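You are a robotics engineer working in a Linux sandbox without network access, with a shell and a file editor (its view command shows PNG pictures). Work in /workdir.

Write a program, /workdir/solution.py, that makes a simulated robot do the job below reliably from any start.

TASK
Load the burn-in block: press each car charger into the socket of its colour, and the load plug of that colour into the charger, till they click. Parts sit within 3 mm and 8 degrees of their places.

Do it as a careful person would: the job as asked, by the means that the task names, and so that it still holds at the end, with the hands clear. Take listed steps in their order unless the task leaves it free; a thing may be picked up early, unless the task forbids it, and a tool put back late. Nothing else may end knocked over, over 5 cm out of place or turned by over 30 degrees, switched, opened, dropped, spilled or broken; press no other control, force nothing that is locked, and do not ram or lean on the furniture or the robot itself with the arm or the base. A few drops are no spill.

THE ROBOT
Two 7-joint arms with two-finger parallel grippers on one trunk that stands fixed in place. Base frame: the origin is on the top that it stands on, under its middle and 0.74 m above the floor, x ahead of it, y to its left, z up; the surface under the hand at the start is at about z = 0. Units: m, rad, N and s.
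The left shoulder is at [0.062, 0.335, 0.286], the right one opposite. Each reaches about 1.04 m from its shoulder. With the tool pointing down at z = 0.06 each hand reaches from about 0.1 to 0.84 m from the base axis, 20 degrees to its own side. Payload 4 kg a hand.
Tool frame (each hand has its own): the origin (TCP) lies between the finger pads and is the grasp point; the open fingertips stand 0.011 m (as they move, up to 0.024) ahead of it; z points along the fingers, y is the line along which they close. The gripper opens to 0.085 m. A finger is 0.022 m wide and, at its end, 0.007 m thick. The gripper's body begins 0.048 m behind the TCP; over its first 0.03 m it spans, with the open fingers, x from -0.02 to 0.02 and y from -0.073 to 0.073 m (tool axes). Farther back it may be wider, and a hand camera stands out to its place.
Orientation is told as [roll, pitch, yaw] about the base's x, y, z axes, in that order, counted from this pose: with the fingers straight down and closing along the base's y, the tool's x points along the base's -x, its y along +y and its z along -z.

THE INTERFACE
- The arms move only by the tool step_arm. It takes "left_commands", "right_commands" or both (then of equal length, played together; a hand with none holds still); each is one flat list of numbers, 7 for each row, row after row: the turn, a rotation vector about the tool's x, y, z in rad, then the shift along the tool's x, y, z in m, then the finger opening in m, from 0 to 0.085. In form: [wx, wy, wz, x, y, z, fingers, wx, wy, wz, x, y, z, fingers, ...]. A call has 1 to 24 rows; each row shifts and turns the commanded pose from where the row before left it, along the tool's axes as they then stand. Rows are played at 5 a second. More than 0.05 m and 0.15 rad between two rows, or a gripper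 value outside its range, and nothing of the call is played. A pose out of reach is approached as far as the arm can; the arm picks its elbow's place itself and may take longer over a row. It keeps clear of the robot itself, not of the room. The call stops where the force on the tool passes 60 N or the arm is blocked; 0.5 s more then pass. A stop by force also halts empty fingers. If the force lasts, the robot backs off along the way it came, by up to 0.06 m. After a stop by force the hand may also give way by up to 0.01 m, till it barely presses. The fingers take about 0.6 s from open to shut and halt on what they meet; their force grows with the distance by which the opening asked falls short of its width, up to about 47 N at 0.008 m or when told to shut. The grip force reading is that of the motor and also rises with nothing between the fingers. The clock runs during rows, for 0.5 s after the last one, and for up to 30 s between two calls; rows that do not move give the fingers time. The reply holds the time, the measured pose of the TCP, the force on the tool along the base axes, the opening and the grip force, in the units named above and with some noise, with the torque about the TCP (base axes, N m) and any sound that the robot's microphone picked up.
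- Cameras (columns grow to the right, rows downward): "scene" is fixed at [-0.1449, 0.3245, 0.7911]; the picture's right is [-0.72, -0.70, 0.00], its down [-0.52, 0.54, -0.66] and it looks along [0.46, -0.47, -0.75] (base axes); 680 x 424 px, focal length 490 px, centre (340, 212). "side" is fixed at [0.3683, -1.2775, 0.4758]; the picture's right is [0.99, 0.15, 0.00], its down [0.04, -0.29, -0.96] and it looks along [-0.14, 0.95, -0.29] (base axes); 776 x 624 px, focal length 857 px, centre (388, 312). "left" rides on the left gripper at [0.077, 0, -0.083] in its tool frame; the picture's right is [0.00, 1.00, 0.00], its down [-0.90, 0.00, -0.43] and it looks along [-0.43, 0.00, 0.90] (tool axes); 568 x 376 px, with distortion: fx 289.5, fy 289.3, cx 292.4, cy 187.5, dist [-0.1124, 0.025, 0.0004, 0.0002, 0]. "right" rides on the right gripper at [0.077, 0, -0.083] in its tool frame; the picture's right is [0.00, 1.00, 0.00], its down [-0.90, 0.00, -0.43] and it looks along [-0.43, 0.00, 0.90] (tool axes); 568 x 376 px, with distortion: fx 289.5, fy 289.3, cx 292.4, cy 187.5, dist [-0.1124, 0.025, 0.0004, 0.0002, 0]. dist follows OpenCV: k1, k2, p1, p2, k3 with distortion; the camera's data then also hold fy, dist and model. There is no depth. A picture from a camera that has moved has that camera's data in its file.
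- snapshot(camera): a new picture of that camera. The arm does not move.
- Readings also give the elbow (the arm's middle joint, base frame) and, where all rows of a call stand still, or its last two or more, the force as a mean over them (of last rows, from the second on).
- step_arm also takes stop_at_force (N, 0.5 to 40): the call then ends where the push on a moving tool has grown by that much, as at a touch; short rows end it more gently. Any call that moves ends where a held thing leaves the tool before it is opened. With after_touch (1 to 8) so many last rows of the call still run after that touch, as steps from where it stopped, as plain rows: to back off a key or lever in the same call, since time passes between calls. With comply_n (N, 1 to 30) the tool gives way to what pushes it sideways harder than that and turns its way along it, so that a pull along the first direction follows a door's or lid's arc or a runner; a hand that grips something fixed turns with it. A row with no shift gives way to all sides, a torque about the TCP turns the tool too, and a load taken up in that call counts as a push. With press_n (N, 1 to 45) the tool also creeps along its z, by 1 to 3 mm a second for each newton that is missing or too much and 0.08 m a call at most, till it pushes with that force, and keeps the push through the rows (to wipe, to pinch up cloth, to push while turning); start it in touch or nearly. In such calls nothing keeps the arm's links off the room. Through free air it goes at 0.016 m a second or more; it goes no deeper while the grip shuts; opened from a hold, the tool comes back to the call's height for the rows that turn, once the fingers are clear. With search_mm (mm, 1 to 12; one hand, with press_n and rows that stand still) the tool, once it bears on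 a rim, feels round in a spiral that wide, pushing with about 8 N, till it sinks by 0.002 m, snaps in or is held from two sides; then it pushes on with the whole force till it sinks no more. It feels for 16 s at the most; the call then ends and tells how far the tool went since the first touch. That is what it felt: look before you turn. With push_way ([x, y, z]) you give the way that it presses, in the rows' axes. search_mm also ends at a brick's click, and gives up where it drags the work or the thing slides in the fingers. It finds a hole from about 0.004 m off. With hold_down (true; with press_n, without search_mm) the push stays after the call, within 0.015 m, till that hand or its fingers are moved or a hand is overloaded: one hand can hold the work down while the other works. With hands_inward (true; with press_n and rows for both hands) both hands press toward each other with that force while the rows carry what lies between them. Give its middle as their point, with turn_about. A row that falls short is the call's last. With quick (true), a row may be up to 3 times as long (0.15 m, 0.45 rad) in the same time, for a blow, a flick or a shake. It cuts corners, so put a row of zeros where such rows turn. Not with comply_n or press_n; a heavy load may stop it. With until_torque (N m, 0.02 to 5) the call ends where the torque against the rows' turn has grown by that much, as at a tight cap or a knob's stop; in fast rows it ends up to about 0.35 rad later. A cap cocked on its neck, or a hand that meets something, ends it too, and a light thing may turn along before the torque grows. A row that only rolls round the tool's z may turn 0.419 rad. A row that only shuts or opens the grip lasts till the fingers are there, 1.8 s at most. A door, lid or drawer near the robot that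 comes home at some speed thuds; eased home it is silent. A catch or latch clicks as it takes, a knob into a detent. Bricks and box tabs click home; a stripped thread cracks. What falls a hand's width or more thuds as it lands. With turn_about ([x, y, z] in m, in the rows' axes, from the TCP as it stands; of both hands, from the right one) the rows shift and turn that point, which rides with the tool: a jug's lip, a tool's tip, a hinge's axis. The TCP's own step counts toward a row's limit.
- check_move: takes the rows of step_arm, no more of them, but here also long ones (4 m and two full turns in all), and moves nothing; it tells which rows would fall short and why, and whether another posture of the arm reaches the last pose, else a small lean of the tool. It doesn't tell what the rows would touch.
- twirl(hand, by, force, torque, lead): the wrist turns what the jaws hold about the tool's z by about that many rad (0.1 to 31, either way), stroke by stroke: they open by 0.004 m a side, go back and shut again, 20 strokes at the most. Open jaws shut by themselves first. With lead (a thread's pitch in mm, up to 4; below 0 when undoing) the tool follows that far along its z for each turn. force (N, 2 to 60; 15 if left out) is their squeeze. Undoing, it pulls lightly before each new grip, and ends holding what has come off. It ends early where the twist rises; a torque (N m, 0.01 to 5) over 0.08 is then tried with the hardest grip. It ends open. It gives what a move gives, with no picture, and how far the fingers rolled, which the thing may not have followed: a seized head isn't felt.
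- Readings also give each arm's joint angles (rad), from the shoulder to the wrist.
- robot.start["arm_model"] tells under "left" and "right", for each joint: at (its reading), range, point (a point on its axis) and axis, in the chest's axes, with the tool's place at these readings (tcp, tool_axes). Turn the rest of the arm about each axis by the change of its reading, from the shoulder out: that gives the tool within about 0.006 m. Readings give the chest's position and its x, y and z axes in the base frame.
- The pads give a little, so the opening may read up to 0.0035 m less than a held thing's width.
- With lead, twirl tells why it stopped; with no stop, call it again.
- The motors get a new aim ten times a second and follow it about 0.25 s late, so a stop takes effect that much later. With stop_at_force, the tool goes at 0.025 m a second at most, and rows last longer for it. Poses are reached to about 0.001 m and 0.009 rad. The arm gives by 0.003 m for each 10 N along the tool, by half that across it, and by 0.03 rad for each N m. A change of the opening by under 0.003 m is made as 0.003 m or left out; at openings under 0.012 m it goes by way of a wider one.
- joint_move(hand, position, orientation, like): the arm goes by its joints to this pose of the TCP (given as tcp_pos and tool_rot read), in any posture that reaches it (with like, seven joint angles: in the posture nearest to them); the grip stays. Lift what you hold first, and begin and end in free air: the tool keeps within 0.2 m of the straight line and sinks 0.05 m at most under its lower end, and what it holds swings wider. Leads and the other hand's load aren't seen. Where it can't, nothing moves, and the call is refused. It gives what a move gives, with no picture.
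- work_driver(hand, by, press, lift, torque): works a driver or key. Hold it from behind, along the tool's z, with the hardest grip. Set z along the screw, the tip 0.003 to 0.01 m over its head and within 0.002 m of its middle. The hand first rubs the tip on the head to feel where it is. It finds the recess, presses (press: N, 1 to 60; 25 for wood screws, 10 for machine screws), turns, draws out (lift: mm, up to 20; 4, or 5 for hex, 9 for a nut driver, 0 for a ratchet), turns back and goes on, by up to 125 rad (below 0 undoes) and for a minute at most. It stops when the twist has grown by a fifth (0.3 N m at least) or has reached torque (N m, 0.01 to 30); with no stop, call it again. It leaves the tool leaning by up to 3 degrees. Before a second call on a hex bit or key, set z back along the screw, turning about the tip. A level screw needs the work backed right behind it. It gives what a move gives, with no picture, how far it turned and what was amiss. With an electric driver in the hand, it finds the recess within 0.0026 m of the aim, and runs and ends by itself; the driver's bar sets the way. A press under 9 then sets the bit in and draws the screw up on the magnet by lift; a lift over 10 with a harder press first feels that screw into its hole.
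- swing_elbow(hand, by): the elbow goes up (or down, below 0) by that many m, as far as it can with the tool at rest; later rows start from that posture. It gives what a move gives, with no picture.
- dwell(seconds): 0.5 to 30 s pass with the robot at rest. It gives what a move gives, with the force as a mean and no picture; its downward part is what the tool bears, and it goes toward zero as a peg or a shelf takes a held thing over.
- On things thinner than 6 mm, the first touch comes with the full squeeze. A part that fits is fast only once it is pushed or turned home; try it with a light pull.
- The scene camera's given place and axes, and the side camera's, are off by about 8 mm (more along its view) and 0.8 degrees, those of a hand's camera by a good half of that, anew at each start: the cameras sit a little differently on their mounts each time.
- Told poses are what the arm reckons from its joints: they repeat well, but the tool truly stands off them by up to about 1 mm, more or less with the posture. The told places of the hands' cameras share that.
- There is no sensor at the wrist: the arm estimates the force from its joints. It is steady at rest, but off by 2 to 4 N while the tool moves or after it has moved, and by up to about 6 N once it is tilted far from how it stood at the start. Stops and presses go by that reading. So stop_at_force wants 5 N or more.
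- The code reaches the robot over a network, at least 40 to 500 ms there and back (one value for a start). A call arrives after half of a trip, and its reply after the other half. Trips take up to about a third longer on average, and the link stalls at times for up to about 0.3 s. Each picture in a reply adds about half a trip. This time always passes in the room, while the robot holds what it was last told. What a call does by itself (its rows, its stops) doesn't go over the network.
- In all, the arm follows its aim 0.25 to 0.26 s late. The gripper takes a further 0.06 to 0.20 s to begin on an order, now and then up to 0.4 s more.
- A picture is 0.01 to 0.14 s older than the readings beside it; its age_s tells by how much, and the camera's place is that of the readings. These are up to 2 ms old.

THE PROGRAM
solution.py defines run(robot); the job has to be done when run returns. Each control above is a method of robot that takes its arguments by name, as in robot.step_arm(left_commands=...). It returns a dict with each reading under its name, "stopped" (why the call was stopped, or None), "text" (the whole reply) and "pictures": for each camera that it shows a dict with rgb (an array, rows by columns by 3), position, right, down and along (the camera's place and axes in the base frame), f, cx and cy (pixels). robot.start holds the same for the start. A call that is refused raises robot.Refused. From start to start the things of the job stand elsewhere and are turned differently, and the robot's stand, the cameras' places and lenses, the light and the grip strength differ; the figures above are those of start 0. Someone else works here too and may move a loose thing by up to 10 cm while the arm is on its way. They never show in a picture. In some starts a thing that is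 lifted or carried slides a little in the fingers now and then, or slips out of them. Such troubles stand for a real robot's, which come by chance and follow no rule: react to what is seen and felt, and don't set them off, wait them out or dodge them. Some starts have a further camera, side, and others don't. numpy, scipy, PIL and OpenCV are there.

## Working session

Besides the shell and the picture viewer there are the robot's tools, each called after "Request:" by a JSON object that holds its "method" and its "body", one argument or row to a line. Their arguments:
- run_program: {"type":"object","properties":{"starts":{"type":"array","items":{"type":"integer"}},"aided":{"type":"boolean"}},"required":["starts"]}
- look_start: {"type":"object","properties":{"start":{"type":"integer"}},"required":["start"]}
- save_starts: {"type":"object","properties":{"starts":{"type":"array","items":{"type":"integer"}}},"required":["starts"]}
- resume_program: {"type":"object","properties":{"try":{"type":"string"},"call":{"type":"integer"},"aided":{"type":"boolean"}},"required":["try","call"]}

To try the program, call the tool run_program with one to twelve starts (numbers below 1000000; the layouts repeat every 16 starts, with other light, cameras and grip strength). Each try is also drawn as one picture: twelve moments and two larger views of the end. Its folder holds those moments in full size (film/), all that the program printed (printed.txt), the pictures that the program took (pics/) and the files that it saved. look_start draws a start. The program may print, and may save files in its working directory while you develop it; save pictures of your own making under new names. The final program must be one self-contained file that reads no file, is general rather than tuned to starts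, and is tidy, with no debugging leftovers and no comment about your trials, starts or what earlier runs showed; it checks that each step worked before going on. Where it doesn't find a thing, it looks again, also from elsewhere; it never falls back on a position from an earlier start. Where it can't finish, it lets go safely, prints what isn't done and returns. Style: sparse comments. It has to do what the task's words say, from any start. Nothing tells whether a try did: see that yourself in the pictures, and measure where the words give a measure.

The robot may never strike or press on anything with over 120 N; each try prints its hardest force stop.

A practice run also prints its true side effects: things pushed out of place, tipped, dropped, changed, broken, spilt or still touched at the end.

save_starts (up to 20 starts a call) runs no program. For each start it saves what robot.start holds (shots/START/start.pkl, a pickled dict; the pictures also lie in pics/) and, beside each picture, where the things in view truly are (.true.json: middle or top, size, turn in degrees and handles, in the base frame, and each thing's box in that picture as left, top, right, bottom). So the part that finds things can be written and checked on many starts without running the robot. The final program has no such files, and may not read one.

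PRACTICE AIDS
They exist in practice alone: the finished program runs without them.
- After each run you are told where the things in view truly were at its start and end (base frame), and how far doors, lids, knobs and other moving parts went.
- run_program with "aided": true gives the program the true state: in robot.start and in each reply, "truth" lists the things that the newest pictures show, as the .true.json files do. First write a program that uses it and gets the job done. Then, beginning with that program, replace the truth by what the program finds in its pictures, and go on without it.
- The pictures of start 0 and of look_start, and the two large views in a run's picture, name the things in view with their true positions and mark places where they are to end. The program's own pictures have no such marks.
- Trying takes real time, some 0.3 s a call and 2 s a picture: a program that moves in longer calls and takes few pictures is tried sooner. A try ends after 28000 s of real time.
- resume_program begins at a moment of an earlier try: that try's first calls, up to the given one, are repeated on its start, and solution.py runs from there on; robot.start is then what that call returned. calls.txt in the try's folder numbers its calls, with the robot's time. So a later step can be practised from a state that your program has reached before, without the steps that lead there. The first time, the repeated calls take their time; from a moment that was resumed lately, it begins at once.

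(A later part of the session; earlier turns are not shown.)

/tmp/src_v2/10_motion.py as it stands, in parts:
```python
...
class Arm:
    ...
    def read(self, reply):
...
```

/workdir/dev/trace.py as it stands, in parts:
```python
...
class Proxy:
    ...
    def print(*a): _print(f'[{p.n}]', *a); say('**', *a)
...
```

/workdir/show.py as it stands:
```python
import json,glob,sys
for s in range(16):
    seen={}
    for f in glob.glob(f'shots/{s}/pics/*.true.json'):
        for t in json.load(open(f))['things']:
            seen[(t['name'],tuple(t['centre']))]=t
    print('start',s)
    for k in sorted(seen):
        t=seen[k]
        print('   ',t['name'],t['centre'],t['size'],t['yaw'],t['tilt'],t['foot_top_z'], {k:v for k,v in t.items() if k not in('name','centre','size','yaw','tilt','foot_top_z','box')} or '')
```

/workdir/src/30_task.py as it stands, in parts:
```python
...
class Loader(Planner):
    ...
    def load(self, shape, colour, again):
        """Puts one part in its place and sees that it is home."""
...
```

Request:
{"method": "run_program", "body": {
  "starts": [13,14,15,18,19,20],
  "aided": true
}}

```text
start 13: the program ran to its end; ended at 747 s after 457 calls; force stops 0; side effects: none; picture: runs/020_start13/film.png
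truly, at the start (base frame, m): car charger middle [0.399, 0.054, 0.024], turned 93.0 degrees; load plug middle [0.218, -0.335, 0.018], turned -107.0 degrees; car charger middle [0.126, -0.19, 0.012], turned 18.0 degrees; load plug middle [0.424, -0.208, 0.018], turned 87.0 degrees; car charger middle [0.306, 0.027, 0.024], turned 6.0 degrees; load plug middle [0.403, -0.404, 0.018], turned -115.0 degrees; car charger middle [0.413, 0.12, 0.024], turned -84.0 degrees; load plug middle [0.26, -0.359, 0.018], turned 80.0 degrees; burn-in leaflet middle [0.634, -0.103, 0.133], turned -90.0 degrees; orange-sealed box middle [0.422, 0.333, 0.067], turned -90.0 degrees; blue-sealed box middle [0.364, 0.335, 0.067], turned -90.0 degrees; burn-in pallet middle [0.36, -0.13, 0.019], turned -90.0 degrees; red-sealed box middle [0.306, 0.333, 0.067], turned -90.0 degrees; burn-in block middle [0.285, -0.13, 0.038], turned -90.0 degrees; green-sealed box middle [0.248, 0.335, 0.067], turned -90.0 degrees; ribbed foam stand middle [0.335, 0.335, 0.017], turned -90.0 degrees
truly, at the end (base frame, m): car charger middle [0.285, -0.04, 0.055], turned 88.0 degrees; load plug middle [0.285, -0.04, 0.098], turned -91.0 degrees; car charger middle [0.285, -0.1, 0.055], turned 90.0 degrees; load plug middle [0.285, -0.1, 0.098], turned -91.0 degrees; car charger middle [0.285, -0.16, 0.055], turned -92.0 degrees; load plug middle [0.285, -0.16, 0.098], turned -91.0 degrees; car charger middle [0.285, -0.22, 0.055], turned -92.0 degrees; load plug middle [0.286, -0.22, 0.098], turned -91.0 degrees; export carton left bottom flap middle [0.25, 0.765, 0.008], turned to 0.0 degrees (shut 90.0, open 0.0); export carton back bottom flap middle [0.246, 0.585, 0.011], turned to 0.0 degrees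 (shut 90.0, open 0.0); export carton left wall middle [0.36, 0.765, 0.008], turned to 2.0 degrees (shut 90.0, open 0.0); export carton back wall middle [0.36, 0.585, 0.011], turned to 178.0 degrees (shut 90.0, open 0.0); export carton right wall middle [0.36, 0.555, 0.004], turned to 2.0 degrees (shut 90.0, open 0.0); export carton left top flap middle [0.47, 0.765, 0.008], turned to 0.0 degrees (shut 90.0, open 0.0); red tape gun middle [0.368, 0.967, 0.029], turned 5.0 degrees
truly, parts that move: export carton right wall turns from 90 (shut) to 0 (open) degrees: 2 at the start, 2 to 2 on the way, 2 at the end; export carton back wall turns from 90 (shut) to 0 (open) degrees: 178 at the start, 178 to 178 on the way, 178 at the end; export carton right top flap turns from 90 (shut) to 0 (open) degrees: -0 at the start, -0 to -0 on the way, -0 at the end; export carton back top flap turns from 90 (shut) to 0 (open) degrees: 0 at the start, 0 to 0 on the way, 0 at the end; export carton left bottom flap turns from 90 (shut) to 0 (open) degrees: 0 at the start, 0 to 0 on the way, 0 at the end; export carton back bottom flap turns from 90 (shut) to 0 (open) degrees: 0 at the start, 0 to 0 on the way, 0 at the end; export carton left wall turns from 90 (shut) to 0 (open) degrees: 2 at the start, 2 to 2 on the way, 2 at the end; export carton left top flap turns from 90 (shut) to 0 (open) degrees: 0 at the start, 0 to 0 on the way, 0 at the end
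[455] end t=747

start 14: the program ran to its end; ended at 822 s after 491 calls; force stops 0; side effects: none; picture: runs/020_start14/film.png
truly, at the start (base frame, m): car charger middle [0.418, -0.101, 0.024], turned -165.0 degrees; load plug middle [0.3, -0.458, 0.018], turned 77.0 degrees; car charger middle [0.08, -0.083, 0.012], turned -48.0 degrees; load plug middle [0.448, -0.31, 0.018], turned -26.0 degrees; car charger middle [0.164, -0.251, 0.012], turned 170.0 degrees; load plug middle [0.388, -0.478, 0.018], turned 161.0 degrees; car charger middle [0.368, 0.067, 0.024], turned -175.0 degrees; load plug middle [0.173, -0.515, 0.006], turned -102.0 degrees; burn-in leaflet middle [0.643, -0.159, 0.133], turned -92.0 degrees; burn-in block middle [0.285, -0.23, 0.038], turned -90.0 degrees; burn-in pallet middle [0.36, -0.23, 0.019], turned -90.0 degrees; orange-sealed box middle [0.422, 0.233, 0.067], turned -90.0 degrees; blue-sealed box middle [0.364, 0.235, 0.067], turned -90.0 degrees; red-sealed box middle [0.306, 0.233, 0.067], turned -90.0 degrees
truly, at the end (base frame, m): car charger middle [0.285, -0.14, 0.055], turned -91.0 degrees; load plug middle [0.285, -0.14, 0.098], turned -90.0 degrees; car charger middle [0.285, -0.2, 0.055], turned -92.0 degrees; load plug middle [0.285, -0.2, 0.098], turned -91.0 degrees; car charger middle [0.285, -0.26, 0.055], turned 90.0 degrees; load plug middle [0.286, -0.26, 0.098], turned -90.0 degrees; car charger middle [0.285, -0.32, 0.055], turned 90.0 degrees; load plug middle [0.285, -0.32, 0.098], turned -91.0 degrees; export carton left bottom flap middle [0.25, 0.665, 0.008], turned to 0.0 degrees (shut 90.0, open 0.0); export carton front bottom flap middle [0.246, 0.635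, 0.002], turned to 0.0 degrees (shut 90.0, open 0.0); export carton left wall middle [0.36, 0.665, 0.008], turned to 2.0 degrees (shut 90.0, open 0.0); export carton back bottom flap middle [0.246, 0.485, 0.011], turned to 0.0 degrees (shut 90.0, open 0.0); red tape gun middle [0.369, 0.867, 0.029], turned 5.0 degrees; export carton right bottom flap middle [0.25, 0.455, 0.004], turned to -0.0 degrees (shut 90.0, open 0.0); export carton back wall middle [0.36, 0.485, 0.011], turned to 178.0 degrees (shut 90.0, open 0.0); export carton left top flap middle [0.47, 0.665, 0.008], turned to 0.0 degrees (shut 90.0, open 0.0)
truly, parts that move: export carton right top flap turns from 90 (shut) to 0 (open) degrees: -0 at the start, -0 to -0 on the way, -0 at the end; export carton back top flap turns from 90 (shut) to 0 (open) degrees: 0 at the start, 0 to 0 on the way, 0 at the end; export carton left wall turns from 90 (shut) to 0 (open) degrees: 2 at the start, 2 to 2 on the way, 2 at the end; export carton left top flap turns from 90 (shut) to 0 (open) degrees: 0 at the start, 0 to 0 on the way, 0 at the end; export carton back wall turns from 90 (shut) to 0 (open) degrees: 178 at the start, 178 to 178 on the way, 178 at the end; export carton left bottom flap turns from 90 (shut) to 0 (open) degrees: 0 at the start, 0 to 0 on the way, 0 at the end; export carton front bottom flap turns from 90 (shut) to 0 (open) degrees: 0 at the start, 0 to 0 on the way, 0 at the end; export carton right wall turns from 90 (shut) to 0 (open) degrees: 2 at the start, 2 to 2 on the way, 2 at the end
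[84] [84] STOP step_arm stopped in row 5 (right hand): the held thing left the tool; the commanded pose is now the measured one
[84] Retrying the white charger: it slipped in the fingers
[297] Retrying the red plug: the grip missed
[490] end t=822

start 15: the program ran to its end; ended at 989 s after 510 calls; force stops 0; side effects: none; picture: runs/020_start15/film.png
truly, at the start (base frame, m): car charger middle [0.327, 0.038, 0.024], turned -34.0 degrees; load plug middle [0.272, -0.353, 0.018], turned 113.0 degrees; car charger middle [0.172, -0.062, 0.012], turned 171.0 degrees; load plug middle [0.435, -0.01, 0.018], turned 31.0 degrees; car charger middle [0.208, 0.059, 0.024], turned -55.0 degrees; load plug middle [0.376, -0.353, 0.018], turned -156.0 degrees; car charger middle [0.454, 0.13, 0.024], turned 55.0 degrees; load plug middle [0.218, -0.15, 0.02], turned -88.0 degrees; orange-sealed box middle [0.422, 0.333, 0.067], turned -90.0 degrees; blue-sealed box middle [0.364, 0.335, 0.067], turned -90.0 degrees; red-sealed box middle [0.306, 0.333, 0.067], turned -90.0 degrees; burn-in block middle [0.285, -0.13, 0.038], turned -90.0 degrees; burn-in pallet middle [0.36, -0.13, 0.019], turned -90.0 degrees; ribbed foam stand middle [0.335, 0.335, 0.017], turned -90.0 degrees; green-sealed box middle [0.248, 0.335, 0.067], turned -90.0 degrees; burn-in leaflet middle [0.638, -0.118, 0.133], turned -89.0 degrees
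truly, at the end (base frame, m): car charger middle [0.285, -0.04, 0.055], turned 90.0 degrees; load plug middle [0.285, -0.039, 0.098], turned -91.0 degrees; car charger middle [0.285, -0.1, 0.055], turned 89.0 degrees; load plug middle [0.285, -0.1, 0.098], turned 89.0 degrees; car charger middle [0.285, -0.16, 0.055], turned -90.0 degrees; load plug middle [0.285, -0.159, 0.098], turned -90.0 degrees; car charger middle [0.285, -0.22, 0.055], turned 91.0 degrees; load plug middle [0.286, -0.219, 0.098], turned -89.0 degrees; export carton left bottom flap middle [0.25, 0.765, 0.008], turned to 0.0 degrees (shut 90.0, open 0.0); export carton back bottom flap middle [0.246, 0.585, 0.011], turned to 0.0 degrees (shut 90.0, open 0.0); export carton left wall middle [0.36, 0.765, 0.008], turned to 2.0 degrees (shut 90.0, open 0.0); export carton back wall middle [0.36, 0.585, 0.011], turned to 178.0 degrees (shut 90.0, open 0.0); export carton right wall middle [0.36, 0.555, 0.004], turned to 2.0 degrees (shut 90.0, open 0.0); export carton left top flap middle [0.47, 0.765, 0.008], turned to 0.0 degrees (shut 90.0, open 0.0); red tape gun middle [0.369, 0.967, 0.029], turned 5.0 degrees; export carton front top flap middle [0.474, 0.735, 0.002], turned to 0.0 degrees (shut 90.0, open 0.0)
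truly, parts that move: export carton back wall turns from 90 (shut) to 0 (open) degrees: 178 at the start, 178 to 178 on the way, 178 at the end; export carton right wall turns from 90 (shut) to 0 (open) degrees: 2 at the start, 2 to 2 on the way, 2 at the end; export carton back top flap turns from 90 (shut) to 0 (open) degrees: 0 at the start, 0 to 0 on the way, 0 at the end; export carton right top flap turns from 90 (shut) to 0 (open) degrees: -0 at the start, -0 to -0 on the way, -0 at the end; export carton back bottom flap turns from 90 (shut) to 0 (open) degrees: 0 at the start, 0 to 0 on the way, 0 at the end; export carton left bottom flap turns from 90 (shut) to 0 (open) degrees: 0 at the start, 0 to 0 on the way, 0 at the end; export carton left wall turns from 90 (shut) to 0 (open) degrees: 2 at the start, 2 to 2 on the way, 2 at the end; export carton left top flap turns from 90 (shut) to 0 (open) degrees: 0 at the start, 0 to 0 on the way, 0 at the end
[510] end t=988

start 18: the program ran to its end; ended at 738 s after 449 calls; force stops 0; side effects: none; picture: runs/020_start18/film.png
truly, at the start (base frame, m): car charger middle [0.413, 0.013, 0.024], turned -13.0 degrees; load plug middle [0.239, -0.451, 0.014], turned -17.0 degrees; car charger middle [0.119, -0.176, 0.012], turned -160.0 degrees; load plug middle [0.415, -0.102, 0.018], turned 102.0 degrees; car charger middle [0.189, -0.189, 0.019], turned -173.0 degrees; load plug middle [0.379, -0.426, 0.018], turned 178.0 degrees; car charger middle [0.325, 0.164, 0.024], turned -78.0 degrees; load plug middle [0.21, -0.388, 0.018], turned -60.0 degrees; burn-in leaflet middle [0.635, -0.13, 0.133], turned -90.0 degrees; orange-sealed box middle [0.422, 0.333, 0.067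], turned -90.0 degrees; burn-in pallet middle [0.36, -0.13, 0.019], turned -90.0 degrees; blue-sealed box middle [0.364, 0.335, 0.067], turned -90.0 degrees; burn-in block middle [0.285, -0.13, 0.038], turned -90.0 degrees; red-sealed box middle [0.306, 0.333, 0.067], turned -90.0 degrees; green-sealed box middle [0.248, 0.335, 0.067], turned -90.0 degrees; ribbed foam stand middle [0.335, 0.335, 0.017], turned -90.0 degrees
truly, at the end (base frame, m): car charger middle [0.285, -0.04, 0.055], turned -91.0 degrees; load plug middle [0.284, -0.04, 0.099], turned -90.0 degrees; car charger middle [0.285, -0.1, 0.055], turned 90.0 degrees; load plug middle [0.284, -0.1, 0.098], turned -91.0 degrees; car charger middle [0.285, -0.16, 0.055], turned 90.0 degrees; load plug middle [0.284, -0.16, 0.098], turned -90.0 degrees; car charger middle [0.285, -0.22, 0.055], turned -90.0 degrees; load plug middle [0.285, -0.22, 0.098], turned -89.0 degrees; export carton left bottom flap middle [0.25, 0.765, 0.008], turned to 0.0 degrees (shut 90.0, open 0.0); export carton back bottom flap middle [0.246, 0.585, 0.011], turned to 0.0 degrees (shut 90.0, open 0.0); export carton left wall middle [0.36, 0.765, 0.008], turned to 2.0 degrees (shut 90.0, open 0.0); export carton back wall middle [0.36, 0.585, 0.011], turned to 178.0 degrees (shut 90.0, open 0.0); export carton right wall middle [0.36, 0.555, 0.004], turned to 2.0 degrees (shut 90.0, open 0.0); export carton left top flap middle [0.47, 0.765, 0.008], turned to 0.0 degrees (shut 90.0, open 0.0); red tape gun middle [0.368, 0.967, 0.029], turned 5.0 degrees
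truly, parts that move: export carton right top flap turns from 90 (shut) to 0 (open) degrees: -0 at the start, -0 to -0 on the way, -0 at the end; export carton back top flap turns from 90 (shut) to 0 (open) degrees: 0 at the start, 0 to 0 on the way, 0 at the end; export carton right wall turns from 90 (shut) to 0 (open) degrees: 2 at the start, 2 to 2 on the way, 2 at the end; export carton back wall turns from 90 (shut) to 0 (open) degrees: 178 at the start, 178 to 178 on the way, 178 at the end; export carton left bottom flap turns from 90 (shut) to 0 (open) degrees: 0 at the start, 0 to 0 on the way, 0 at the end; export carton back bottom flap turns from 90 (shut) to 0 (open) degrees: 0 at the start, 0 to 0 on the way, 0 at the end; export carton left wall turns from 90 (shut) to 0 (open) degrees: 2 at the start, 2 to 2 on the way, 2 at the end; export carton right bottom flap turns from 90 (shut) to 0 (open) degrees: -0 at the start, -0 to -0 on the way, -0 at the end
[448] end t=738

start 19: the program ran to its end; ended at 827 s after 464 calls; force stops 0; side effects: none; picture: runs/020_start19/film.png
truly, at the start (base frame, m): car charger middle [0.331, -0.183, 0.024], turned -120.0 degrees; load plug middle [0.144, -0.464, 0.015], turned -32.0 degrees; car charger middle [0.167, -0.025, 0.024], turned -105.0 degrees; load plug middle [0.303, -0.351, 0.018], turned -21.0 degrees; car charger middle [0.048, -0.128, 0.012], turned 157.0 degrees; load plug middle [0.261, -0.507, 0.018], turned -43.0 degrees; car charger middle [0.354, 0.003, 0.024], turned -66.0 degrees; load plug middle [0.12, -0.226, 0.006], turned 144.0 degrees; burn-in leaflet middle [0.596, -0.21, 0.133], turned -89.0 degrees; burn-in pallet middle [0.31, -0.23,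 0.019], turned -90.0 degrees; burn-in block middle [0.235, -0.23, 0.038], turned -90.0 degrees; orange-sealed box middle [0.372, 0.233, 0.067], turned -90.0 degrees
truly, at the end (base frame, m): car charger middle [0.235, -0.14, 0.055], turned -90.0 degrees; load plug middle [0.235, -0.14, 0.098], turned -90.0 degrees; car charger middle [0.235, -0.2, 0.055], turned 93.0 degrees; load plug middle [0.235, -0.2, 0.098], turned -86.0 degrees; car charger middle [0.235, -0.26, 0.055], turned 90.0 degrees; load plug middle [0.236, -0.26, 0.098], turned -91.0 degrees; car charger middle [0.235, -0.32, 0.055], turned -88.0 degrees; load plug middle [0.236, -0.32, 0.098], turned -88.0 degrees; export carton back wall middle [0.31, 0.485, 0.011], turned to 178.0 degrees (shut 90.0, open 0.0); export carton right wall middle [0.31, 0.455, 0.004], turned to 2.0 degrees (shut 90.0, open 0.0)
truly, parts that move: export carton right top flap turns from 90 (shut) to 0 (open) degrees: -0 at the start, -0 to -0 on the way, -0 at the end; export carton right wall turns from 90 (shut) to 0 (open) degrees: 2 at the start, 2 to 2 on the way, 2 at the end; export carton back wall turns from 90 (shut) to 0 (open) degrees: 178 at the start, 178 to 178 on the way, 178 at the end; export carton back top flap turns from 90 (shut) to 0 (open) degrees: 0 at the start, 0 to 0 on the way, 0 at the end; export carton left bottom flap turns from 90 (shut) to 0 (open) degrees: 0 at the start, 0 to 0 on the way, 0 at the end; export carton left wall turns from 90 (shut) to 0 (open) degrees: 2 at the start, 2 to 2 on the way, 2 at the end; export carton back bottom flap turns from 90 (shut) to 0 (open) degrees: 0 at the start, 0 to 0 on the way, 0 at the end
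[329] Retrying the white plug: the grip missed
[460] end t=827

start 20: the program ran to its end; ended at 773 s after 425 calls; force stops 0; side effects: none; picture: runs/020_start20/film.png
truly, at the start (base frame, m): car charger middle [0.398, -0.088, 0.024], turned -38.0 degrees; load plug middle [0.251, -0.377, 0.018], turned -13.0 degrees; car charger middle [0.163, -0.091, 0.024], turned 152.0 degrees; load plug middle [0.384, -0.218, 0.018], turned 63.0 degrees; car charger middle [0.104, 0.083, 0.012], turned 139.0 degrees; load plug middle [0.37, -0.423, 0.018], turned -11.0 degrees; car charger middle [0.359, 0.081, 0.024], turned 111.0 degrees; load plug middle [0.123, -0.113, 0.006], turned -10.0 degrees; orange-sealed box middle [0.372, 0.283, 0.067], turned -90.0 degrees; burn-in leaflet middle [0.588, -0.153, 0.133], turned -89.0 degrees; blue-sealed box middle [0.314, 0.285, 0.067], turned -90.0 degrees; red-sealed box middle [0.256, 0.283, 0.067], turned -90.0 degrees; ribbed foam stand middle [0.285, 0.285, 0.017], turned -90.0 degrees; green-sealed box middle [0.198, 0.285, 0.067], turned -90.0 degrees; burn-in pallet middle [0.31, -0.18, 0.019], turned -90.0 degrees; burn-in block middle [0.235, -0.18, 0.038], turned -90.0 degrees
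truly, at the end (base frame, m): car charger middle [0.235, -0.09, 0.055], turned -90.0 degrees; load plug middle [0.235, -0.09, 0.098], turned -91.0 degrees; car charger middle [0.235, -0.15, 0.055], turned 89.0 degrees; load plug middle [0.235, -0.15, 0.098], turned -90.0 degrees; car charger middle [0.235, -0.21, 0.055], turned -90.0 degrees; load plug middle [0.235, -0.21, 0.098], turned -89.0 degrees; car charger middle [0.235, -0.27, 0.055], turned 90.0 degrees; load plug middle [0.236, -0.27, 0.098], turned -91.0 degrees; export carton left bottom flap middle [0.2, 0.715, 0.008], turned to 0.0 degrees (shut 90.0, open 0.0); export carton left wall middle [0.31, 0.715, 0.008], turned to 2.0 degrees (shut 90.0, open 0.0); export carton back bottom flap middle [0.196, 0.535, 0.011], turned to 0.0 degrees (shut 90.0, open 0.0); export carton back wall middle [0.31, 0.535, 0.011], turned to 178.0 degrees (shut 90.0, open 0.0); red tape gun middle [0.318, 0.917, 0.029], turned 5.0 degrees; export carton right wall middle [0.31, 0.505, 0.004], turned to 2.0 degrees (shut 90.0, open 0.0); export carton left top flap middle [0.42, 0.715, 0.008], turned to 0.0 degrees (shut 90.0, open 0.0); export carton back top flap middle [0.424, 0.535, 0.011], turned to 0.0 degrees (shut 90.0, open 0.0)
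truly, parts that move: export carton back top flap turns from 90 (shut) to 0 (open) degrees: 0 at the start, 0 to 0 on the way, 0 at the end; export carton right top flap turns from 90 (shut) to 0 (open) degrees: -0 at the start, -0 to -0 on the way, -0 at the end; export carton back wall turns from 90 (shut) to 0 (open) degrees: 178 at the start, 178 to 178 on the way, 178 at the end; export carton right wall turns from 90 (shut) to 0 (open) degrees: 2 at the start, 2 to 2 on the way, 2 at the end; export carton left bottom flap turns from 90 (shut) to 0 (open) degrees: 0 at the start, 0 to 0 on the way, 0 at the end; export carton left wall turns from 90 (shut) to 0 (open) degrees: 2 at the start, 2 to 2 on the way, 2 at the end; export carton back bottom flap turns from 90 (shut) to 0 (open) degrees: 0 at the start, 0 to 0 on the way, 0 at the end; export carton left top flap turns from 90 (shut) to 0 (open) degrees: 0 at the start, 0 to 0 on the way, 0 at the end
[421] end t=773
```

```bash
cd /workdir && cp -r src /tmp/src_v3 && python dev/sum.py 020
```

```text
== 020_start13
   [416 t705] pressed False 11.4:1 7.6:1 6.7:4 6.5:12 5.7:18 5.3:20 5.3:23 side [ 2. -0.]
   [426 t714] pressed False 10.8:0 7.3:1 6.4:5 6.2:14 5.6:19 5.5:22 side [ 0. -0.]
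   [435 t723] pressed False 10.6:1 7.5:-0 7.4:7 7.1:14 7.1:19 7.1:22 side [ 1. -2.]
   ** end t=747
   peaks [16, 29, 18, 27, 16, 16, 17, 24]
== 020_start14
   ** Retrying the white charger: it slipped in the fingers
   [89 t172] slot 0.50 (-2.2,5.0,104.6) 7.9deg
   [289 t496] study red plug n1 m0.86 flat sure (297.8,-457.0,17.9) true load plug(3.2,-1.0,0.1) tilt 90
   ** Retrying the red plug: the grip missed
   [338 t581] hover red plug w20.0 err (-3.3,0.2,1.5) tilt 3 yaw -90.0
   [344 t589] pressed False 11.3:-0 8.5:-1 7.4:7 7.2:12 6.8:20 side [ 4. -4.]
   [408 t687] pressed False 11.2:-0 8.0:-1 7.9:7 7.6:16 7.5:21 side [ 4. -1.]
   ** end t=822
   peaks [25, 26, 23, 28, 27, 18, 18, 19]
== 020_start15
   [124 t280] hover white charger w25.9 err (-0.1,-0.8,1.1) tilt 4 yaw 108.0
   [316 t625] pressed False 11.7:-0 8.4:-1 8.3:6 8.2:13 7.9:18 7.8:20 7.7:22 side [-3.  1.]
   [325 t636] pressed False 10.9:-1 8.6:-1 7.9:5 7.8:12 7.7:16 7.6:20 side [-1.  3.]
   [333 t645] pressed False 11.7:0 8.6:0 8.1:5 8.0:12 7.9:18 7.8:21 side [-1.  2.]
   [494 t962] pressed False 11.2:-0 10.1:4 9.9:12 9.6:17 9.5:22 side [-1.  3.]
   ** end t=988
   peaks [39, 40, 29, 26, 10, 16, 17, 14]
== 020_start18
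   ** end t=738
   peaks [26, 21, 21, 22, 10, 12, 12, 15]
== 020_start19
   [239 t428] turned 0.77 -3.4deg
   [277 t491] check m0.52 moved 0.5
   ** Retrying the white plug: the grip missed
   ** end t=827
   peaks [20, 27, 20, 28, 21, 18, 11, 17]
== 020_start20
   [396 t739] pressed False 10.6:-1 7.9:1 6.7:6 6.0:14 5.7:21 side [ 0. -1.]
   [404 t748] pressed False 10.6:-1 8.0:2 7.9:8 7.7:19 7.7:20 7.6:22 side [ 1. -0.]
   ** end t=773
   peaks [18, 19, 21, 27, 15, 10, 20, 20]
```

View /workdir/runs/020_start19/film.png

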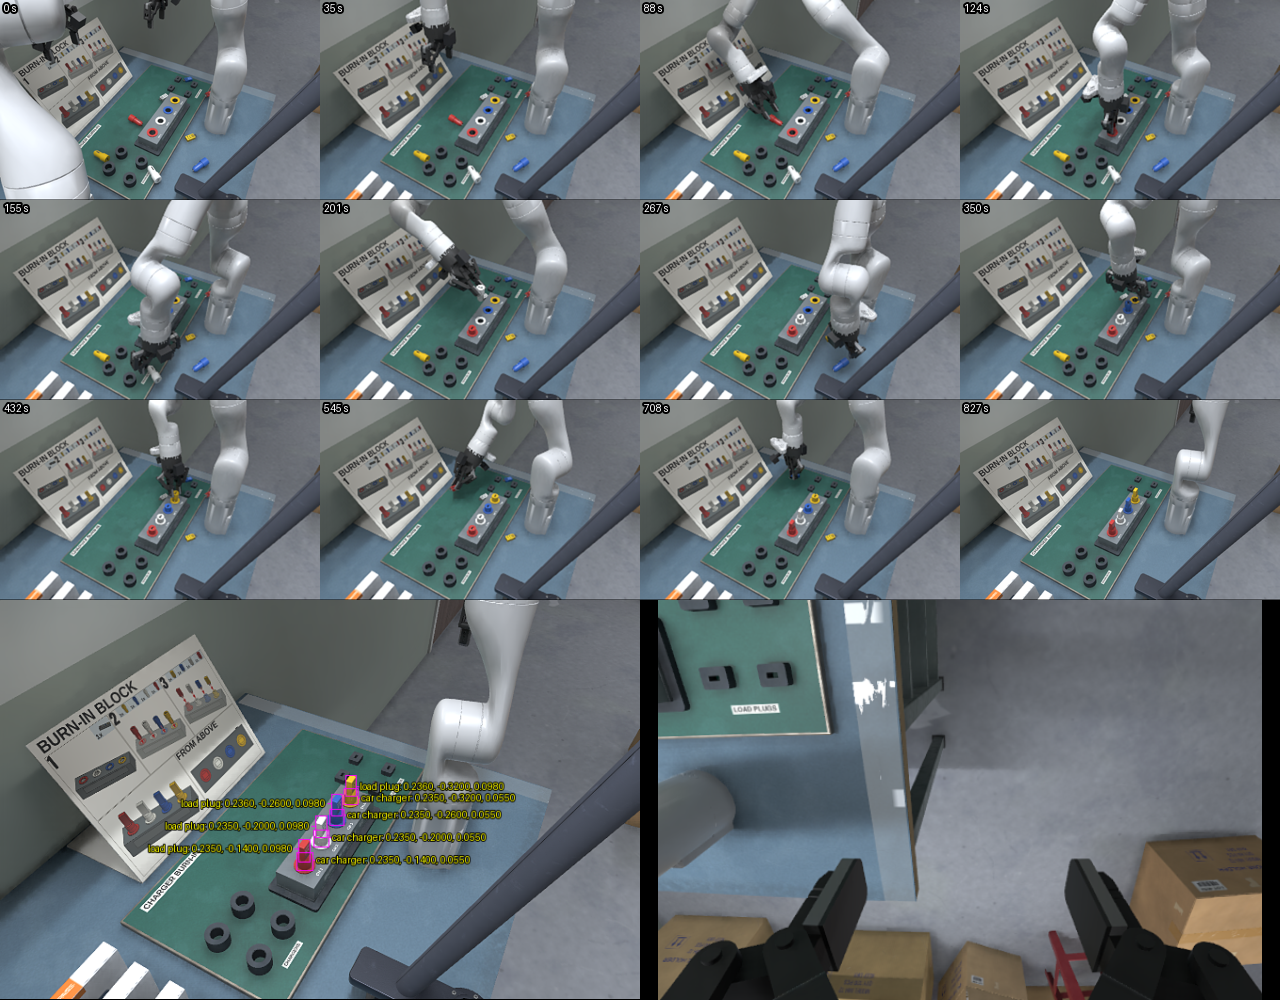

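```bash
cd /workdir && for r in 13 14 15 20; do echo == $r; grep -E "above|pressed|\] plug|hover.*plug" runs/020_start$r/trace.txt | awk '/hover.*plug/{p=1} p' | cut -c1-190; done
```

```text
== 13
[290 t491] hover red plug w20.0 err (-0.3,0.1,0.4) tilt 2 yaw -91.0
[291 t494] above red plug w20.0 err (-0.5,0.7,-0.4) tilt 2 yaw -91.0
[298 t501] pressed True 10.5:-0 8.2:1 7.4:7 5.0:8 3.6:10 0.6:12 -0.6:16 side [-1. -1.]
[304 t509] plug m0.70 (-0.0,-0.2,-1.3) slot 0.51
[316 t540] hover white plug w20.0 err (-0.3,0.6,1.2) tilt 0 yaw -91.0
[317 t543] above white plug w20.0 err (-0.3,0.5,0.5) tilt 0 yaw -91.0
[324 t550] pressed True 11.2:0 8.4:-0 7.1:6 6.6:12 3.6:11 2.9:16 -0.9:14 side [ 2. -2.]
[330 t557] plug m0.93 (0.0,-0.1,-0.4) slot 0.50
[363 t613] hover blue plug w20.0 err (-0.2,0.5,-0.4) tilt 0 yaw -91.0
[364 t616] above blue plug w20.0 err (0.6,-0.1,-0.1) tilt 0 yaw -91.0
[371 t623] pressed True 11.0:0 9.3:3 8.5:9 7.3:15 6.8:17 4.0:16 0.3:14 side [ 0. -0.]
[377 t631] plug m0.72 (0.0,-0.1,-1.3) slot 0.50
[408 t695] hover yellow plug w20.0 err (-0.4,0.4,1.4) tilt 0 yaw -91.0
[409 t698] above yellow plug w20.0 err (-0.1,0.7,1.3) tilt 0 yaw -91.0
[416 t705] pressed False 11.4:1 7.6:1 6.7:4 6.5:12 5.7:18 5.3:20 5.3:23 side [ 2. -0.]
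[420 t708] above yellow plug w20.0 err (-0.3,0.0,0.8) tilt 0 yaw -91.0
[426 t714] pressed False 10.8:0 7.3:1 6.4:5 6.2:14 5.6:19 5.5:22 side [ 0. -0.]
[429 t717] above yellow plug w20.0 err (0.0,0.5,1.0) tilt 0 yaw -91.0
[435 t723] pressed False 10.6:1 7.5:-0 7.4:7 7.1:14 7.1:19 7.1:22 side [ 1. -2.]
[439 t726] above yellow plug w20.0 err (-0.2,0.2,1.0) tilt 0 yaw -91.0
[447 t734] pressed True 10.8:-0 8.1:0 6.6:6 5.9:12 5.7:19 2.5:18 2.0:24 -1.7:23 side [2. 2.]
[453 t741] plug m0.68 (0.0,-0.1,-1.2) slot 0.65
== 14
[338 t581] hover red plug w20.0 err (-3.3,0.2,1.5) tilt 3 yaw -90.0
[339 t584] above red plug w20.0 err (-3.0,-0.3,1.8) tilt 3 yaw -90.0
[344 t589] pressed False 11.3:-0 8.5:-1 7.4:7 7.2:12 6.8:20 side [ 4. -4.]
[346 t591] above red plug w20.0 err (-2.8,-0.0,2.1) tilt 3 yaw -90.0
[355 t600] pressed True 11.0:-0 7.2:-0 6.4:4 5.8:10 5.4:17 2.9:15 2.1:21 1.9:27 -1.8:25 side [ 6. -4.]
[361 t608] plug m0.65 (-0.1,0.0,-2.3) slot 0.72
[373 t634] hover white plug w20.0 err (-0.1,0.6,1.2) tilt 0 yaw -91.0
[374 t637] above white plug w20.0 err (-0.5,-0.2,1.4) tilt 0 yaw -91.0
[382 t645] pressed True 10.9:-0 8.2:-0 6.5:4 6.3:10 6.1:18 3.0:14 0.2:12 -1.3:18 side [ 4. -4.]
[388 t653] plug m0.83 (0.0,0.4,-0.3) slot 0.56
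[402 t678] hover blue plug w20.0 err (-2.1,0.0,1.8) tilt 2 yaw -90.0
[403 t682] above blue plug w20.0 err (-1.7,-0.3,0.9) tilt 2 yaw -90.0
[408 t687] pressed False 11.2:-0 8.0:-1 7.9:7 7.6:16 7.5:21 side [ 4. -1.]
[410 t688] above blue plug w20.0 err (-2.3,0.6,1.2) tilt 2 yaw -90.0
[417 t695] pressed True 10.5:-1 7.5:-0 6.1:4 6.0:12 1.5:9 0.4:13 -1.0:18 side [ 5. -2.]
[423 t703] plug m0.74 (-0.2,0.1,-1.5) slot 0.69
[475 t799] hover yellow plug w20.0 err (-0.1,0.4,0.8) tilt 0 yaw -91.0
[476 t802] above yellow plug w20.0 err (0.3,0.6,0.9) tilt 0 yaw -91.0
[483 t809] pressed True 10.4:-2 8.2:1 6.7:6 5.1:10 4.0:14 1.0:14 -0.6:19 side [ 5. -3.]
[489 t817] plug m0.71 (-0.0,0.1,-1.5) slot 0.57
== 15
[308 t612] hover red plug w19.9 err (-2.4,0.3,0.5) tilt 2 yaw -91.0
[309 t616] above red plug w19.9 err (-2.6,-0.2,0.6) tilt 2 yaw -91.0
[316 t625] pressed False 11.7:-0 8.4:-1 8.3:6 8.2:13 7.9:18 7.8:20 7.7:22 side [-3.  1.]
[319 t628] above red plug w19.9 err (-2.1,0.1,0.8) tilt 2 yaw -91.0
[325 t636] pressed False 10.9:-1 8.6:-1 7.9:5 7.8:12 7.7:16 7.6:20 side [-1.  3.]
[327 t638] above red plug w19.9 err (-1.8,0.2,0.8) tilt 2 yaw -91.0
[333 t645] pressed False 11.7:0 8.6:0 8.1:5 8.0:12 7.9:18 7.8:21 side [-1.  2.]
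[336 t648] above red plug w19.9 err (-2.3,-0.3,0.6) tilt 2 yaw -91.0
[342 t656] pressed True 10.1:0 8.0:0 5.8:4 3.9:7 3.2:10 -0.8:9 side [-2.  3.]
[348 t665] plug m0.70 (-0.1,0.0,-1.3) slot 0.71
[388 t754] hover white plug w19.9 err (0.1,0.0,1.4) tilt 0 yaw 89.0
[389 t758] above white plug w19.9 err (-0.4,0.2,1.2) tilt 0 yaw 89.0
[396 t766] pressed True 11.3:2 8.5:1 6.6:4 6.4:13 3.7:12 1.6:13 -0.9:16 side [ 0. -1.]
[402 t775] plug m0.95 (-0.0,0.4,0.4) slot 0.70
[436 t844] hover blue plug w19.9 err (0.4,0.2,0.5) tilt 0 yaw -90.0
[437 t848] above blue plug w19.9 err (-0.0,-0.4,0.1) tilt 0 yaw -90.0
[444 t856] pressed True 10.6:-2 8.8:-0 7.2:4 6.2:10 4.7:14 2.0:14 -0.0:17 side [-1.  2.]
[450 t866] plug m0.75 (-0.3,0.2,-0.7) slot 0.68
[488 t952] hover yellow plug w19.9 err (-1.9,0.1,-1.2) tilt 3 yaw -89.0
[489 t956] above yellow plug w19.9 err (-1.7,-0.6,-0.7) tilt 3 yaw -89.0
[494 t962] pressed False 11.2:-0 10.1:4 9.9:12 9.6:17 9.5:22 side [-1.  3.]
[496 t964] above yellow plug w19.9 err (-1.3,-0.7,-1.4) tilt 3 yaw -89.0
[502 t971] pressed True 11.0:-0 8.5:2 7.4:5 5.1:9 3.1:10 1.3:14 side [-3.  4.]
[508 t981] plug m0.75 (-0.0,0.4,-1.7) slot 0.61
== 20
[282 t531] hover red plug w19.9 err (-0.1,-0.1,2.4) tilt 1 yaw -91.0
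[283 t535] above red plug w19.9 err (0.0,0.1,2.7) tilt 1 yaw -91.0
[290 t543] pressed True 11.3:0 7.8:0 5.7:2 4.9:8 4.7:15 1.7:14 -2.1:12 side [1. 0.]
[296 t550] plug m0.68 (0.0,-0.2,-1.8) slot 0.62
[309 t577] hover white plug w19.9 err (0.6,0.2,-1.2) tilt 0 yaw -90.0
[310 t580] above white plug w19.9 err (0.9,0.2,-1.5) tilt 0 yaw -90.0
[315 t586] pressed True 11.1:-2 9.0:3 7.4:6 6.4:10 1.9:8 side [-3.  1.]
[321 t594] plug m0.85 (-0.1,0.2,-0.4) slot 0.66
[336 t629] hover blue plug w19.9 err (0.2,0.1,1.6) tilt 0 yaw -89.0
[337 t632] above blue plug w19.9 err (0.4,0.9,0.9) tilt 0 yaw -89.0
[345 t642] pressed True 11.1:-1 7.6:0 6.2:6 5.9:14 5.7:20 3.7:14 0.4:14 -1.4:20 side [0. 1.]
[351 t650] plug m0.71 (-0.3,0.3,-0.9) slot 0.66
[390 t730] hover yellow plug w19.9 err (-0.5,0.4,1.9) tilt 0 yaw -91.0
[391 t734] above yellow plug w19.9 err (0.6,-0.2,0.8) tilt 0 yaw -91.0
[396 t739] pressed False 10.6:-1 7.9:1 6.7:6 6.0:14 5.7:21 side [ 0. -1.]
[398 t741] above yellow plug w19.9 err (-0.2,-0.1,1.0) tilt 0 yaw -91.0
[404 t748] pressed False 10.6:-1 8.0:2 7.9:8 7.7:19 7.7:20 7.6:22 side [ 1. -0.]
[406 t750] above yellow plug w19.9 err (-0.0,0.0,1.0) tilt 0 yaw -91.0
[413 t758] pressed True 10.4:-1 7.5:-0 5.9:4 5.0:11 2.9:15 0.1:14 -1.3:20 side [ 1. -0.]
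[419 t766] plug m0.74 (-0.2,0.2,-0.4) slot 0.64
```

```bash
cd /workdir && grep -B8 -A8 "grip missed" runs/020_start14/trace.txt | cut -c1-170; grep -B8 -A8 "grip missed" runs/020_start19/trace.txt | cut -c1-170; cat dev/track.py
```

```text
[252 t441] dropped (0.2,-0.5,2.5)
[259 t452] slot 0.94 (0.2,0.5,107.4) -82.1deg
[269 t468] turned 0.63 -1.9deg
[278 t478] pressed True 21.4:6 18.1:7 17.6:14 16.1:24 15.5:28 9.6:19 6.8:20 2.8:19 1.1:23 side [-0. -4.]
[285 t490] slot 0.93 (0.2,0.7,83.3) -1.1deg
[289 t496] study red plug n1 m0.86 flat sure (297.8,-457.0,17.9) true load plug(3.2,-1.0,0.1) tilt 90
[289 t496] plan right D 1.2 w20+16 lean36v tool-in-part (0.0,21.0,17.1)
[292 t501] check m0.86 moved 0.4
** Retrying the red plug: the grip missed
[301 t516] plug m0.17 (0.1,-0.1,-7.2) slot 0.96
[303 t518] plug m0.15 (0.1,-0.0,-7.7) slot 0.91
[305 t522] study red plug n1 m0.00 flat ? (299.2,-457.0,17.9) None
[307 t525] study red plug n2 m0.00 flat ? (297.4,-458.9,17.9) None
[309 t527] study red plug n1 m0.81 flat sure (249.4,-455.2,17.9) true load plug(0.6,-1.8,0.1) tilt 90
[309 t527] plan right s 2.9 w20+16 lean12v tool-in-part (-0.0,20.8,-10.8)
[312 t534] check m0.88 moved 1.0
[328 t559] study red plug n1 m0.90 flat sure (410.2,-178.7,17.9) true load plug(0.8,-0.3,0.1) tilt 90
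[302] refused joint_move it found no way there; nothing moved
[305 t556] hover red plug w20.1 err (0.4,0.3,1.9) tilt 0 yaw -90.0
[306 t559] above red plug w20.1 err (0.2,0.3,1.9) tilt 0 yaw -90.0
[314 t567] pressed True 10.9:0 8.1:0 6.4:4 4.9:7 3.6:12 1.6:16 1.2:21 -2.6:20 side [-3.  1.]
[320 t574] plug m0.74 (-0.2,0.1,-1.2) slot 0.68
[322 t577] study white plug n1 m0.93 flat sure (303.7,-351.2,18.1) true load plug(-0.7,0.2,-0.1) tilt 90
[322 t577] plan right D 3.6 w20+11 lean53^ slant tool-in-part (0.0,22.2,30.0)
[326 t592] check m0.99 moved 0.5
** Retrying the white plug: the grip missed
[334 t606] plug m0.18 (0.0,0.0,1.3) slot 0.92
[336 t609] plug m0.14 (-0.0,0.0,6.6) slot 0.87
[338 t612] study white plug n1 m0.93 flat sure (304.0,-350.8,18.1) true load plug(-1.0,-0.2,-0.1) tilt 90
[338 t612] plan right s 3.7 w43+16 lean0v tool-in-part (-1.0,17.8,-0.0)
[341 t623] check m0.99 moved 0.3
[357 t645] study white plug n1 m0.99 flat sure (360.9,-379.3,18.1) true load plug(-0.9,0.3,-0.1) tilt 90
[357 t645] plan right D 1.2 w20+16 lean45^ tool-in-part (0.0,19.8,19.8)
[361 t652] check m0.99 moved 0.4
import pickle,sys,glob,numpy as np
d=pickle.load(open(glob.glob(f'/workdir/runs/{sys.argv[1]}*/log.pkl')[0],'rb'))
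a,b=int(sys.argv[2]),int(sys.argv[3]); seen=[]
for l in d['log']:
    for t in (l.get('reply') or {}).get('truth') or []:
        if t['name'] in('car charger','load plug'):
            c=np.array(t['centre'])
            if not any(n==t['name'] and np.linalg.norm(c-p)<0.004 for n,p in seen):
                seen.append((t['name'],c))
                if a<=l['n']<=b and c[2]<0.05: print(l['n'],t['name'],np.round(c*1000),t['tilt'],t['yaw'])
```

```bash
cd /workdir && python dev/show.py 020_start19 322 334 t | cut -c1-260; python dev/show.py 020_start14 289 300 t | cut -c1-260
```

```text
322 snapshot
323 589.6 joint   [ 273.  -431.2  132.1] [1.7, -0.3, -1.1] w85.1  
324 590.8 joint   [ 273.4 -431.5   81.7] [0.9, -1.1, 1.9] w85.1  
325 592.5 step_ 3r d[0. 0. 0.] f31  [ 273.3 -431.7   81.9] [0.8, -1.0, 1.8] w31.5  
326 snapshot
327 595.0 step_ 4r d[ 0.2 -0.3 45.3] f31 {'stop_at_force': 15} [ 285.3 -396.6   55.5] [1.1, -2.3, 1.3] w31.5  
328 597.0 step_ 5r d[-0. -0. 25.] f31 {'stop_at_force': 10} [ 291.9 -381.4   42.9] [0.4, -1.0, 1.6] w31.5  stopped in row 5 (right hand): the force on the tool changed by as much as was asked; the commanded pose now l
       load plug [ 303. -351.   18.] tilt 90 yaw -21.0
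329 598.6 step_ 5r d[  0.1  -0.1 -70. ] f31  [ 271.2 -434.3   84.7] [1.4, 0.2, 0.5] w31.5  
330 599.5 step_ 2r d[-0.8 -0.4 -0.5] f31  [ 270.6 -434.4   84.4] [1.6, 0.2, 0.6] w31.5  
331 600.9 joint   [ 270.2 -434.   134.3] [1.5, -1.4, -0.6] w31.5  
332 604.6 joint   [ 275.7 -278.5  119.2] [-1.2, -0.3, 0.5] w31.5  
333 606.2 step_ 3r d[0. 0. 0.] f85  [ 275.7 -278.6  119.1] [-1.2, -0.2, 0.5] w85.1  
334 snapshot
289 snapshot
290 499.4 joint   [ 314.9 -460.8  108.8] [1.3, -2.2, -0.1] w85.2  
291 501.0 step_ 3r d[0. 0. 0.] f36  [ 314.9 -460.8  108.9] [2.3, -1.4, -1.0] w35.6  
292 snapshot
293 503.6 step_ 4r d[26.2  0.2 36.6] f36 {'stop_at_force': 15} [ 314.3 -460.5   64.1] [2.8, -1.8, -0.4] w35.6  
294 505.3 step_ 5r d[14.7 -0.  20.2] f36 {'stop_at_force': 10} [ 314.2 -460.7   39.1] [2.4, -2.0, 0.0] w35.6  
295 506.9 step_ 3r d[0. 0. 0.] f0  [ 314.1 -460.7   39.1] [2.4, -1.9, 0.2] w0.0  
296 508.3 step_ 3r d[0. 0. 0.] f30  [ 314.1 -460.7   39.1] [2.5, -1.9, 0.1] w30.0  
297 509.9 step_ 5r d[-41.1   0.  -56.6] f30  [ 314.5 -461.   109.1] [3.2, -1.8, -0.9] w30.0  
298 510.9 step_ 2r d[ 0.1 -0.  -0.3] f30  [ 314.4 -461.   108.7] [3.2, -1.8, -0.9] w30.0  
299 513.9 joint   [ 283.6 -141.2  187.2] [2.7, 0.1, -1.7] w30.0  
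300 515.8 step_ 3r d[0. 0. 0.] f85  [ 283.7 -141.4  187. ] [2.9, 0.2, -1.8] w85.2  
```

```bash
cd /workdir && cat > dev/moves.py <<'EOF'
# loose parts that jumped while not in the hand
import pickle,sys,glob,numpy as np
for f in sorted(sum((glob.glob(f'/workdir/runs/{a}*/log.pkl') for a in sys.argv[1:]),[])):
    d=pickle.load(open(f,'rb')); run=f.split('/')[-2]
    if not isinstance(d,dict): continue
    blocks=[]; last=None; out=[]
    for l in d['log']:
        r=l.get('reply') or {}
        for t in r.get('truth') or []:
            if t['name']=='burn-in block': blocks.append(list(t['centre'])+[t['yaw']/1000])
    b=np.array(blocks)
    L=open(f.replace('log.pkl','trace.txt')).read().split('\n') if glob.glob(f.replace('log.pkl','trace.txt')) else []
    print(run,'block range',np.round(np.ptp(b,axis=0)*1000,1) if len(b) else None,[l[3:].replace('Retrying the ','') for l in L if 'Retrying' in l])
EOF
python dev/moves.py 016 017 018 019 020; grep -h "\] slot" runs/0{16,17,18,19,20}*/trace.txt | awk '{split($5,a,/[(,)]/); if ($4>0.7 && a[4]<88) print $6}' | sed 's/deg//' | sort -n | tr '\n' ' '
```

```text
016_start0 block range [0. 0. 0. 0.] []
017_start1 block range [0. 0. 0. 0.] []
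017_start2 block range [0. 0. 0. 0.] []
017_start3 block range [0. 0. 0. 0.] []
017_start4 block range [0. 0. 0. 0.] []
018_start0 block range [0. 0. 0. 0.] []
018_start1 block range [0. 1. 0. 0.] []
019_start10 block range [0. 0. 0. 0.] ['blue plug: it is not in its place']
019_start11 block range [0. 0. 0. 0.] ['white plug: the grip missed', 'white plug: the grip missed', 'white plug: it did not click home', 'white plug: it is no longer where it was']
019_start12 block range [0. 0. 0. 0.] ['white plug: it is no longer where it was']
019_start5 block range [0. 0. 0. 0.] ['yellow plug: no grip on it suits']
019_start6 block range [0. 0. 0. 0.] ['red plug: the grip missed', 'red plug: the grip missed', 'white plug: the grip missed']
019_start7 block range [0. 0. 0. 0.] ['white plug: it is not in its place', 'white plug: there is no way to grip it', 'white plug: it is no longer where it was', 'white plug: the grip missed', 'white plug: there is no way to grip it', 'white plug: there is no way to grip it', 'white plug: it is no longer where it was']
019_start8 block range [0. 0. 0. 0.] []
019_start9 block range [0. 0. 0. 0.] ['blue charger: no grip on it suits', 'blue charger: it is not in its place', 'blue charger: it slipped in the fingers']
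020_start13 block range [0. 0. 0. 0.] []
020_start14 block range [0. 0. 0. 0.] ['white charger: it slipped in the fingers', 'red plug: the grip missed']
020_start15 block range [0. 0. 0. 0.] []
020_start18 block range [0. 0. 0. 0.] []
020_start19 block range [0. 0. 0. 0.] ['white plug: the grip missed']
020_start20 block range [0. 0. 0. 0.] []
-4.0 -2.6 -2.6 -2.1 -2.0 -2.0 -2.0 -1.9 -1.9 -1.9 -1.9 -1.9 -1.9 -1.6 -1.6 -1.6 -1.5 -1.5 -1.5 -1.5 -1.5 -1.5 -1.5 -1.1 -1.1 -1.1 -1.1 -1.1 -1.1 -1.0 -1.0 -1.0 -1.0 -1.0 -0.6 -0.6 -0.5 -0.5 -0.1 -0.0 0.5 0.5 0.9 0.9 1.0 1.0 1.0 1.0 1.0 1.0 1.0 1.0 1.1 1.4 1.4 1.4 1.4 1.4 1.4 1.4 1.5 1.5 1.5 1.5 1.6 1.9 1.9 1.9 2.0 2.0 2.4 2.9 4.0 4.0 4.0 4.4 grep: runs/016*/trace.txt: No such file or directory
```

```bash
cd /workdir && for f in runs/0{18,19,20}*/trace.txt; do awk '/\] slot/{ if (t!="") {print "pre",pre,"turned",t,"post",$4,$6; t=""} pre=$6 } /\] turned/{t=$4" "$5}' $f; done | sed 's/deg//g' | awk '{printf "%s %s %s %s | ", $2,$4,$5,$8; if (NR%5==0) print ""}'
```

```text
-78.5 0.90 0.0 -1.5 | -47.5 0.87 1.5 -2.0 | 80.5 0.89 0.5 -0.5 | -83.5 0.65 -1.0 -1.5 | 79.9 0.89 1.6 -2.6 | 
-80.1 0.90 0.6 -1.1 | -9.1 0.87 2.1 -1.6 | 80.4 0.80 2.1 0.9 | 71.4 0.92 -1.4 -0.6 | -76.1 0.93 -4.4 1.9 | 
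-80.1 0.93 -1.4 1.4 | -79.1 0.64 -2.9 1.4 | 44.0 0.61 -1.5 4.0 | -77.5 0.74 1.5 -4.0 | 6.0 0.82 -1.0 4.0 | 
-85.5 0.81 -3.5 4.0 | 71.4 0.95 1.6 0.9 | -21.1 0.73 -1.4 1.4 | 56.9 0.91 2.1 -1.6 | 77.4 0.88 1.6 -1.6 | 
41.0 0.89 1.5 -1.0 | 86.5 0.65 2.0 -1.0 | 77.5 0.92 -2.0 1.0 | 78.0 0.79 1.5 -1.5 | 63.0 0.95 -1.5 2.0 | 
-68.5 0.82 1.5 1.0 | -13.0 0.92 0.5 -2.0 | 78.0 0.86 1.0 -1.5 | 48.1 0.83 -1.1 1.6 | -70.4 0.86 1.9 -1.9 | 
-76.9 0.92 1.4 -1.9 | 72.1 0.58 0.9 1.1 | 60.0 0.91 2.0 -0.5 | -84.0 0.90 -4.0 1.0 | 65.5 0.90 -2.0 1.0 | 
-83.5 0.90 -1.0 1.5 | 70.4 0.92 -1.4 1.4 | 47.9 0.59 -1.4 2.4 | 45.9 0.79 1.6 -1.1 | 45.9 0.88 -1.4 1.9 | 
-86.4 0.94 2.4 -1.9 | -21.9 0.76 -0.1 -1.9 | 80.1 0.83 1.9 -1.9 | 86.6 0.80 0.9 -1.9 | 55.4 0.76 -0.9 -1.1 | 
41.4 0.64 2.1 -2.6 | -78.1 0.87 -0.9 -0.6 | -82.1 0.63 -1.9 -1.1 | -83.5 0.87 1.0 -1.5 | 19.0 0.83 1.0 -1.5 | 
83.0 0.85 -0.5 -0.0 | -84.0 0.68 6.0 1.5 | 70.0 0.92 2.0 0.5 | -34.0 0.82 -1.0 -2.0 | 7.0 0.82 0.0 1.0 | 
78.5 0.86 1.0 1.0 | 71.9 0.87 -0.9 -0.1 | -81.6 0.71 -1.9 4.4 | 30.4 0.81 1.6 -1.1 | 78.4 0.77 -3.4 2.9 | 
50.0 0.65 1.5 -1.0 | -60.5 0.62 2.0 -1.0 | -4.0 0.72 1.0 1.0 | -79.0 0.86 1.0 -1.5 | 
```

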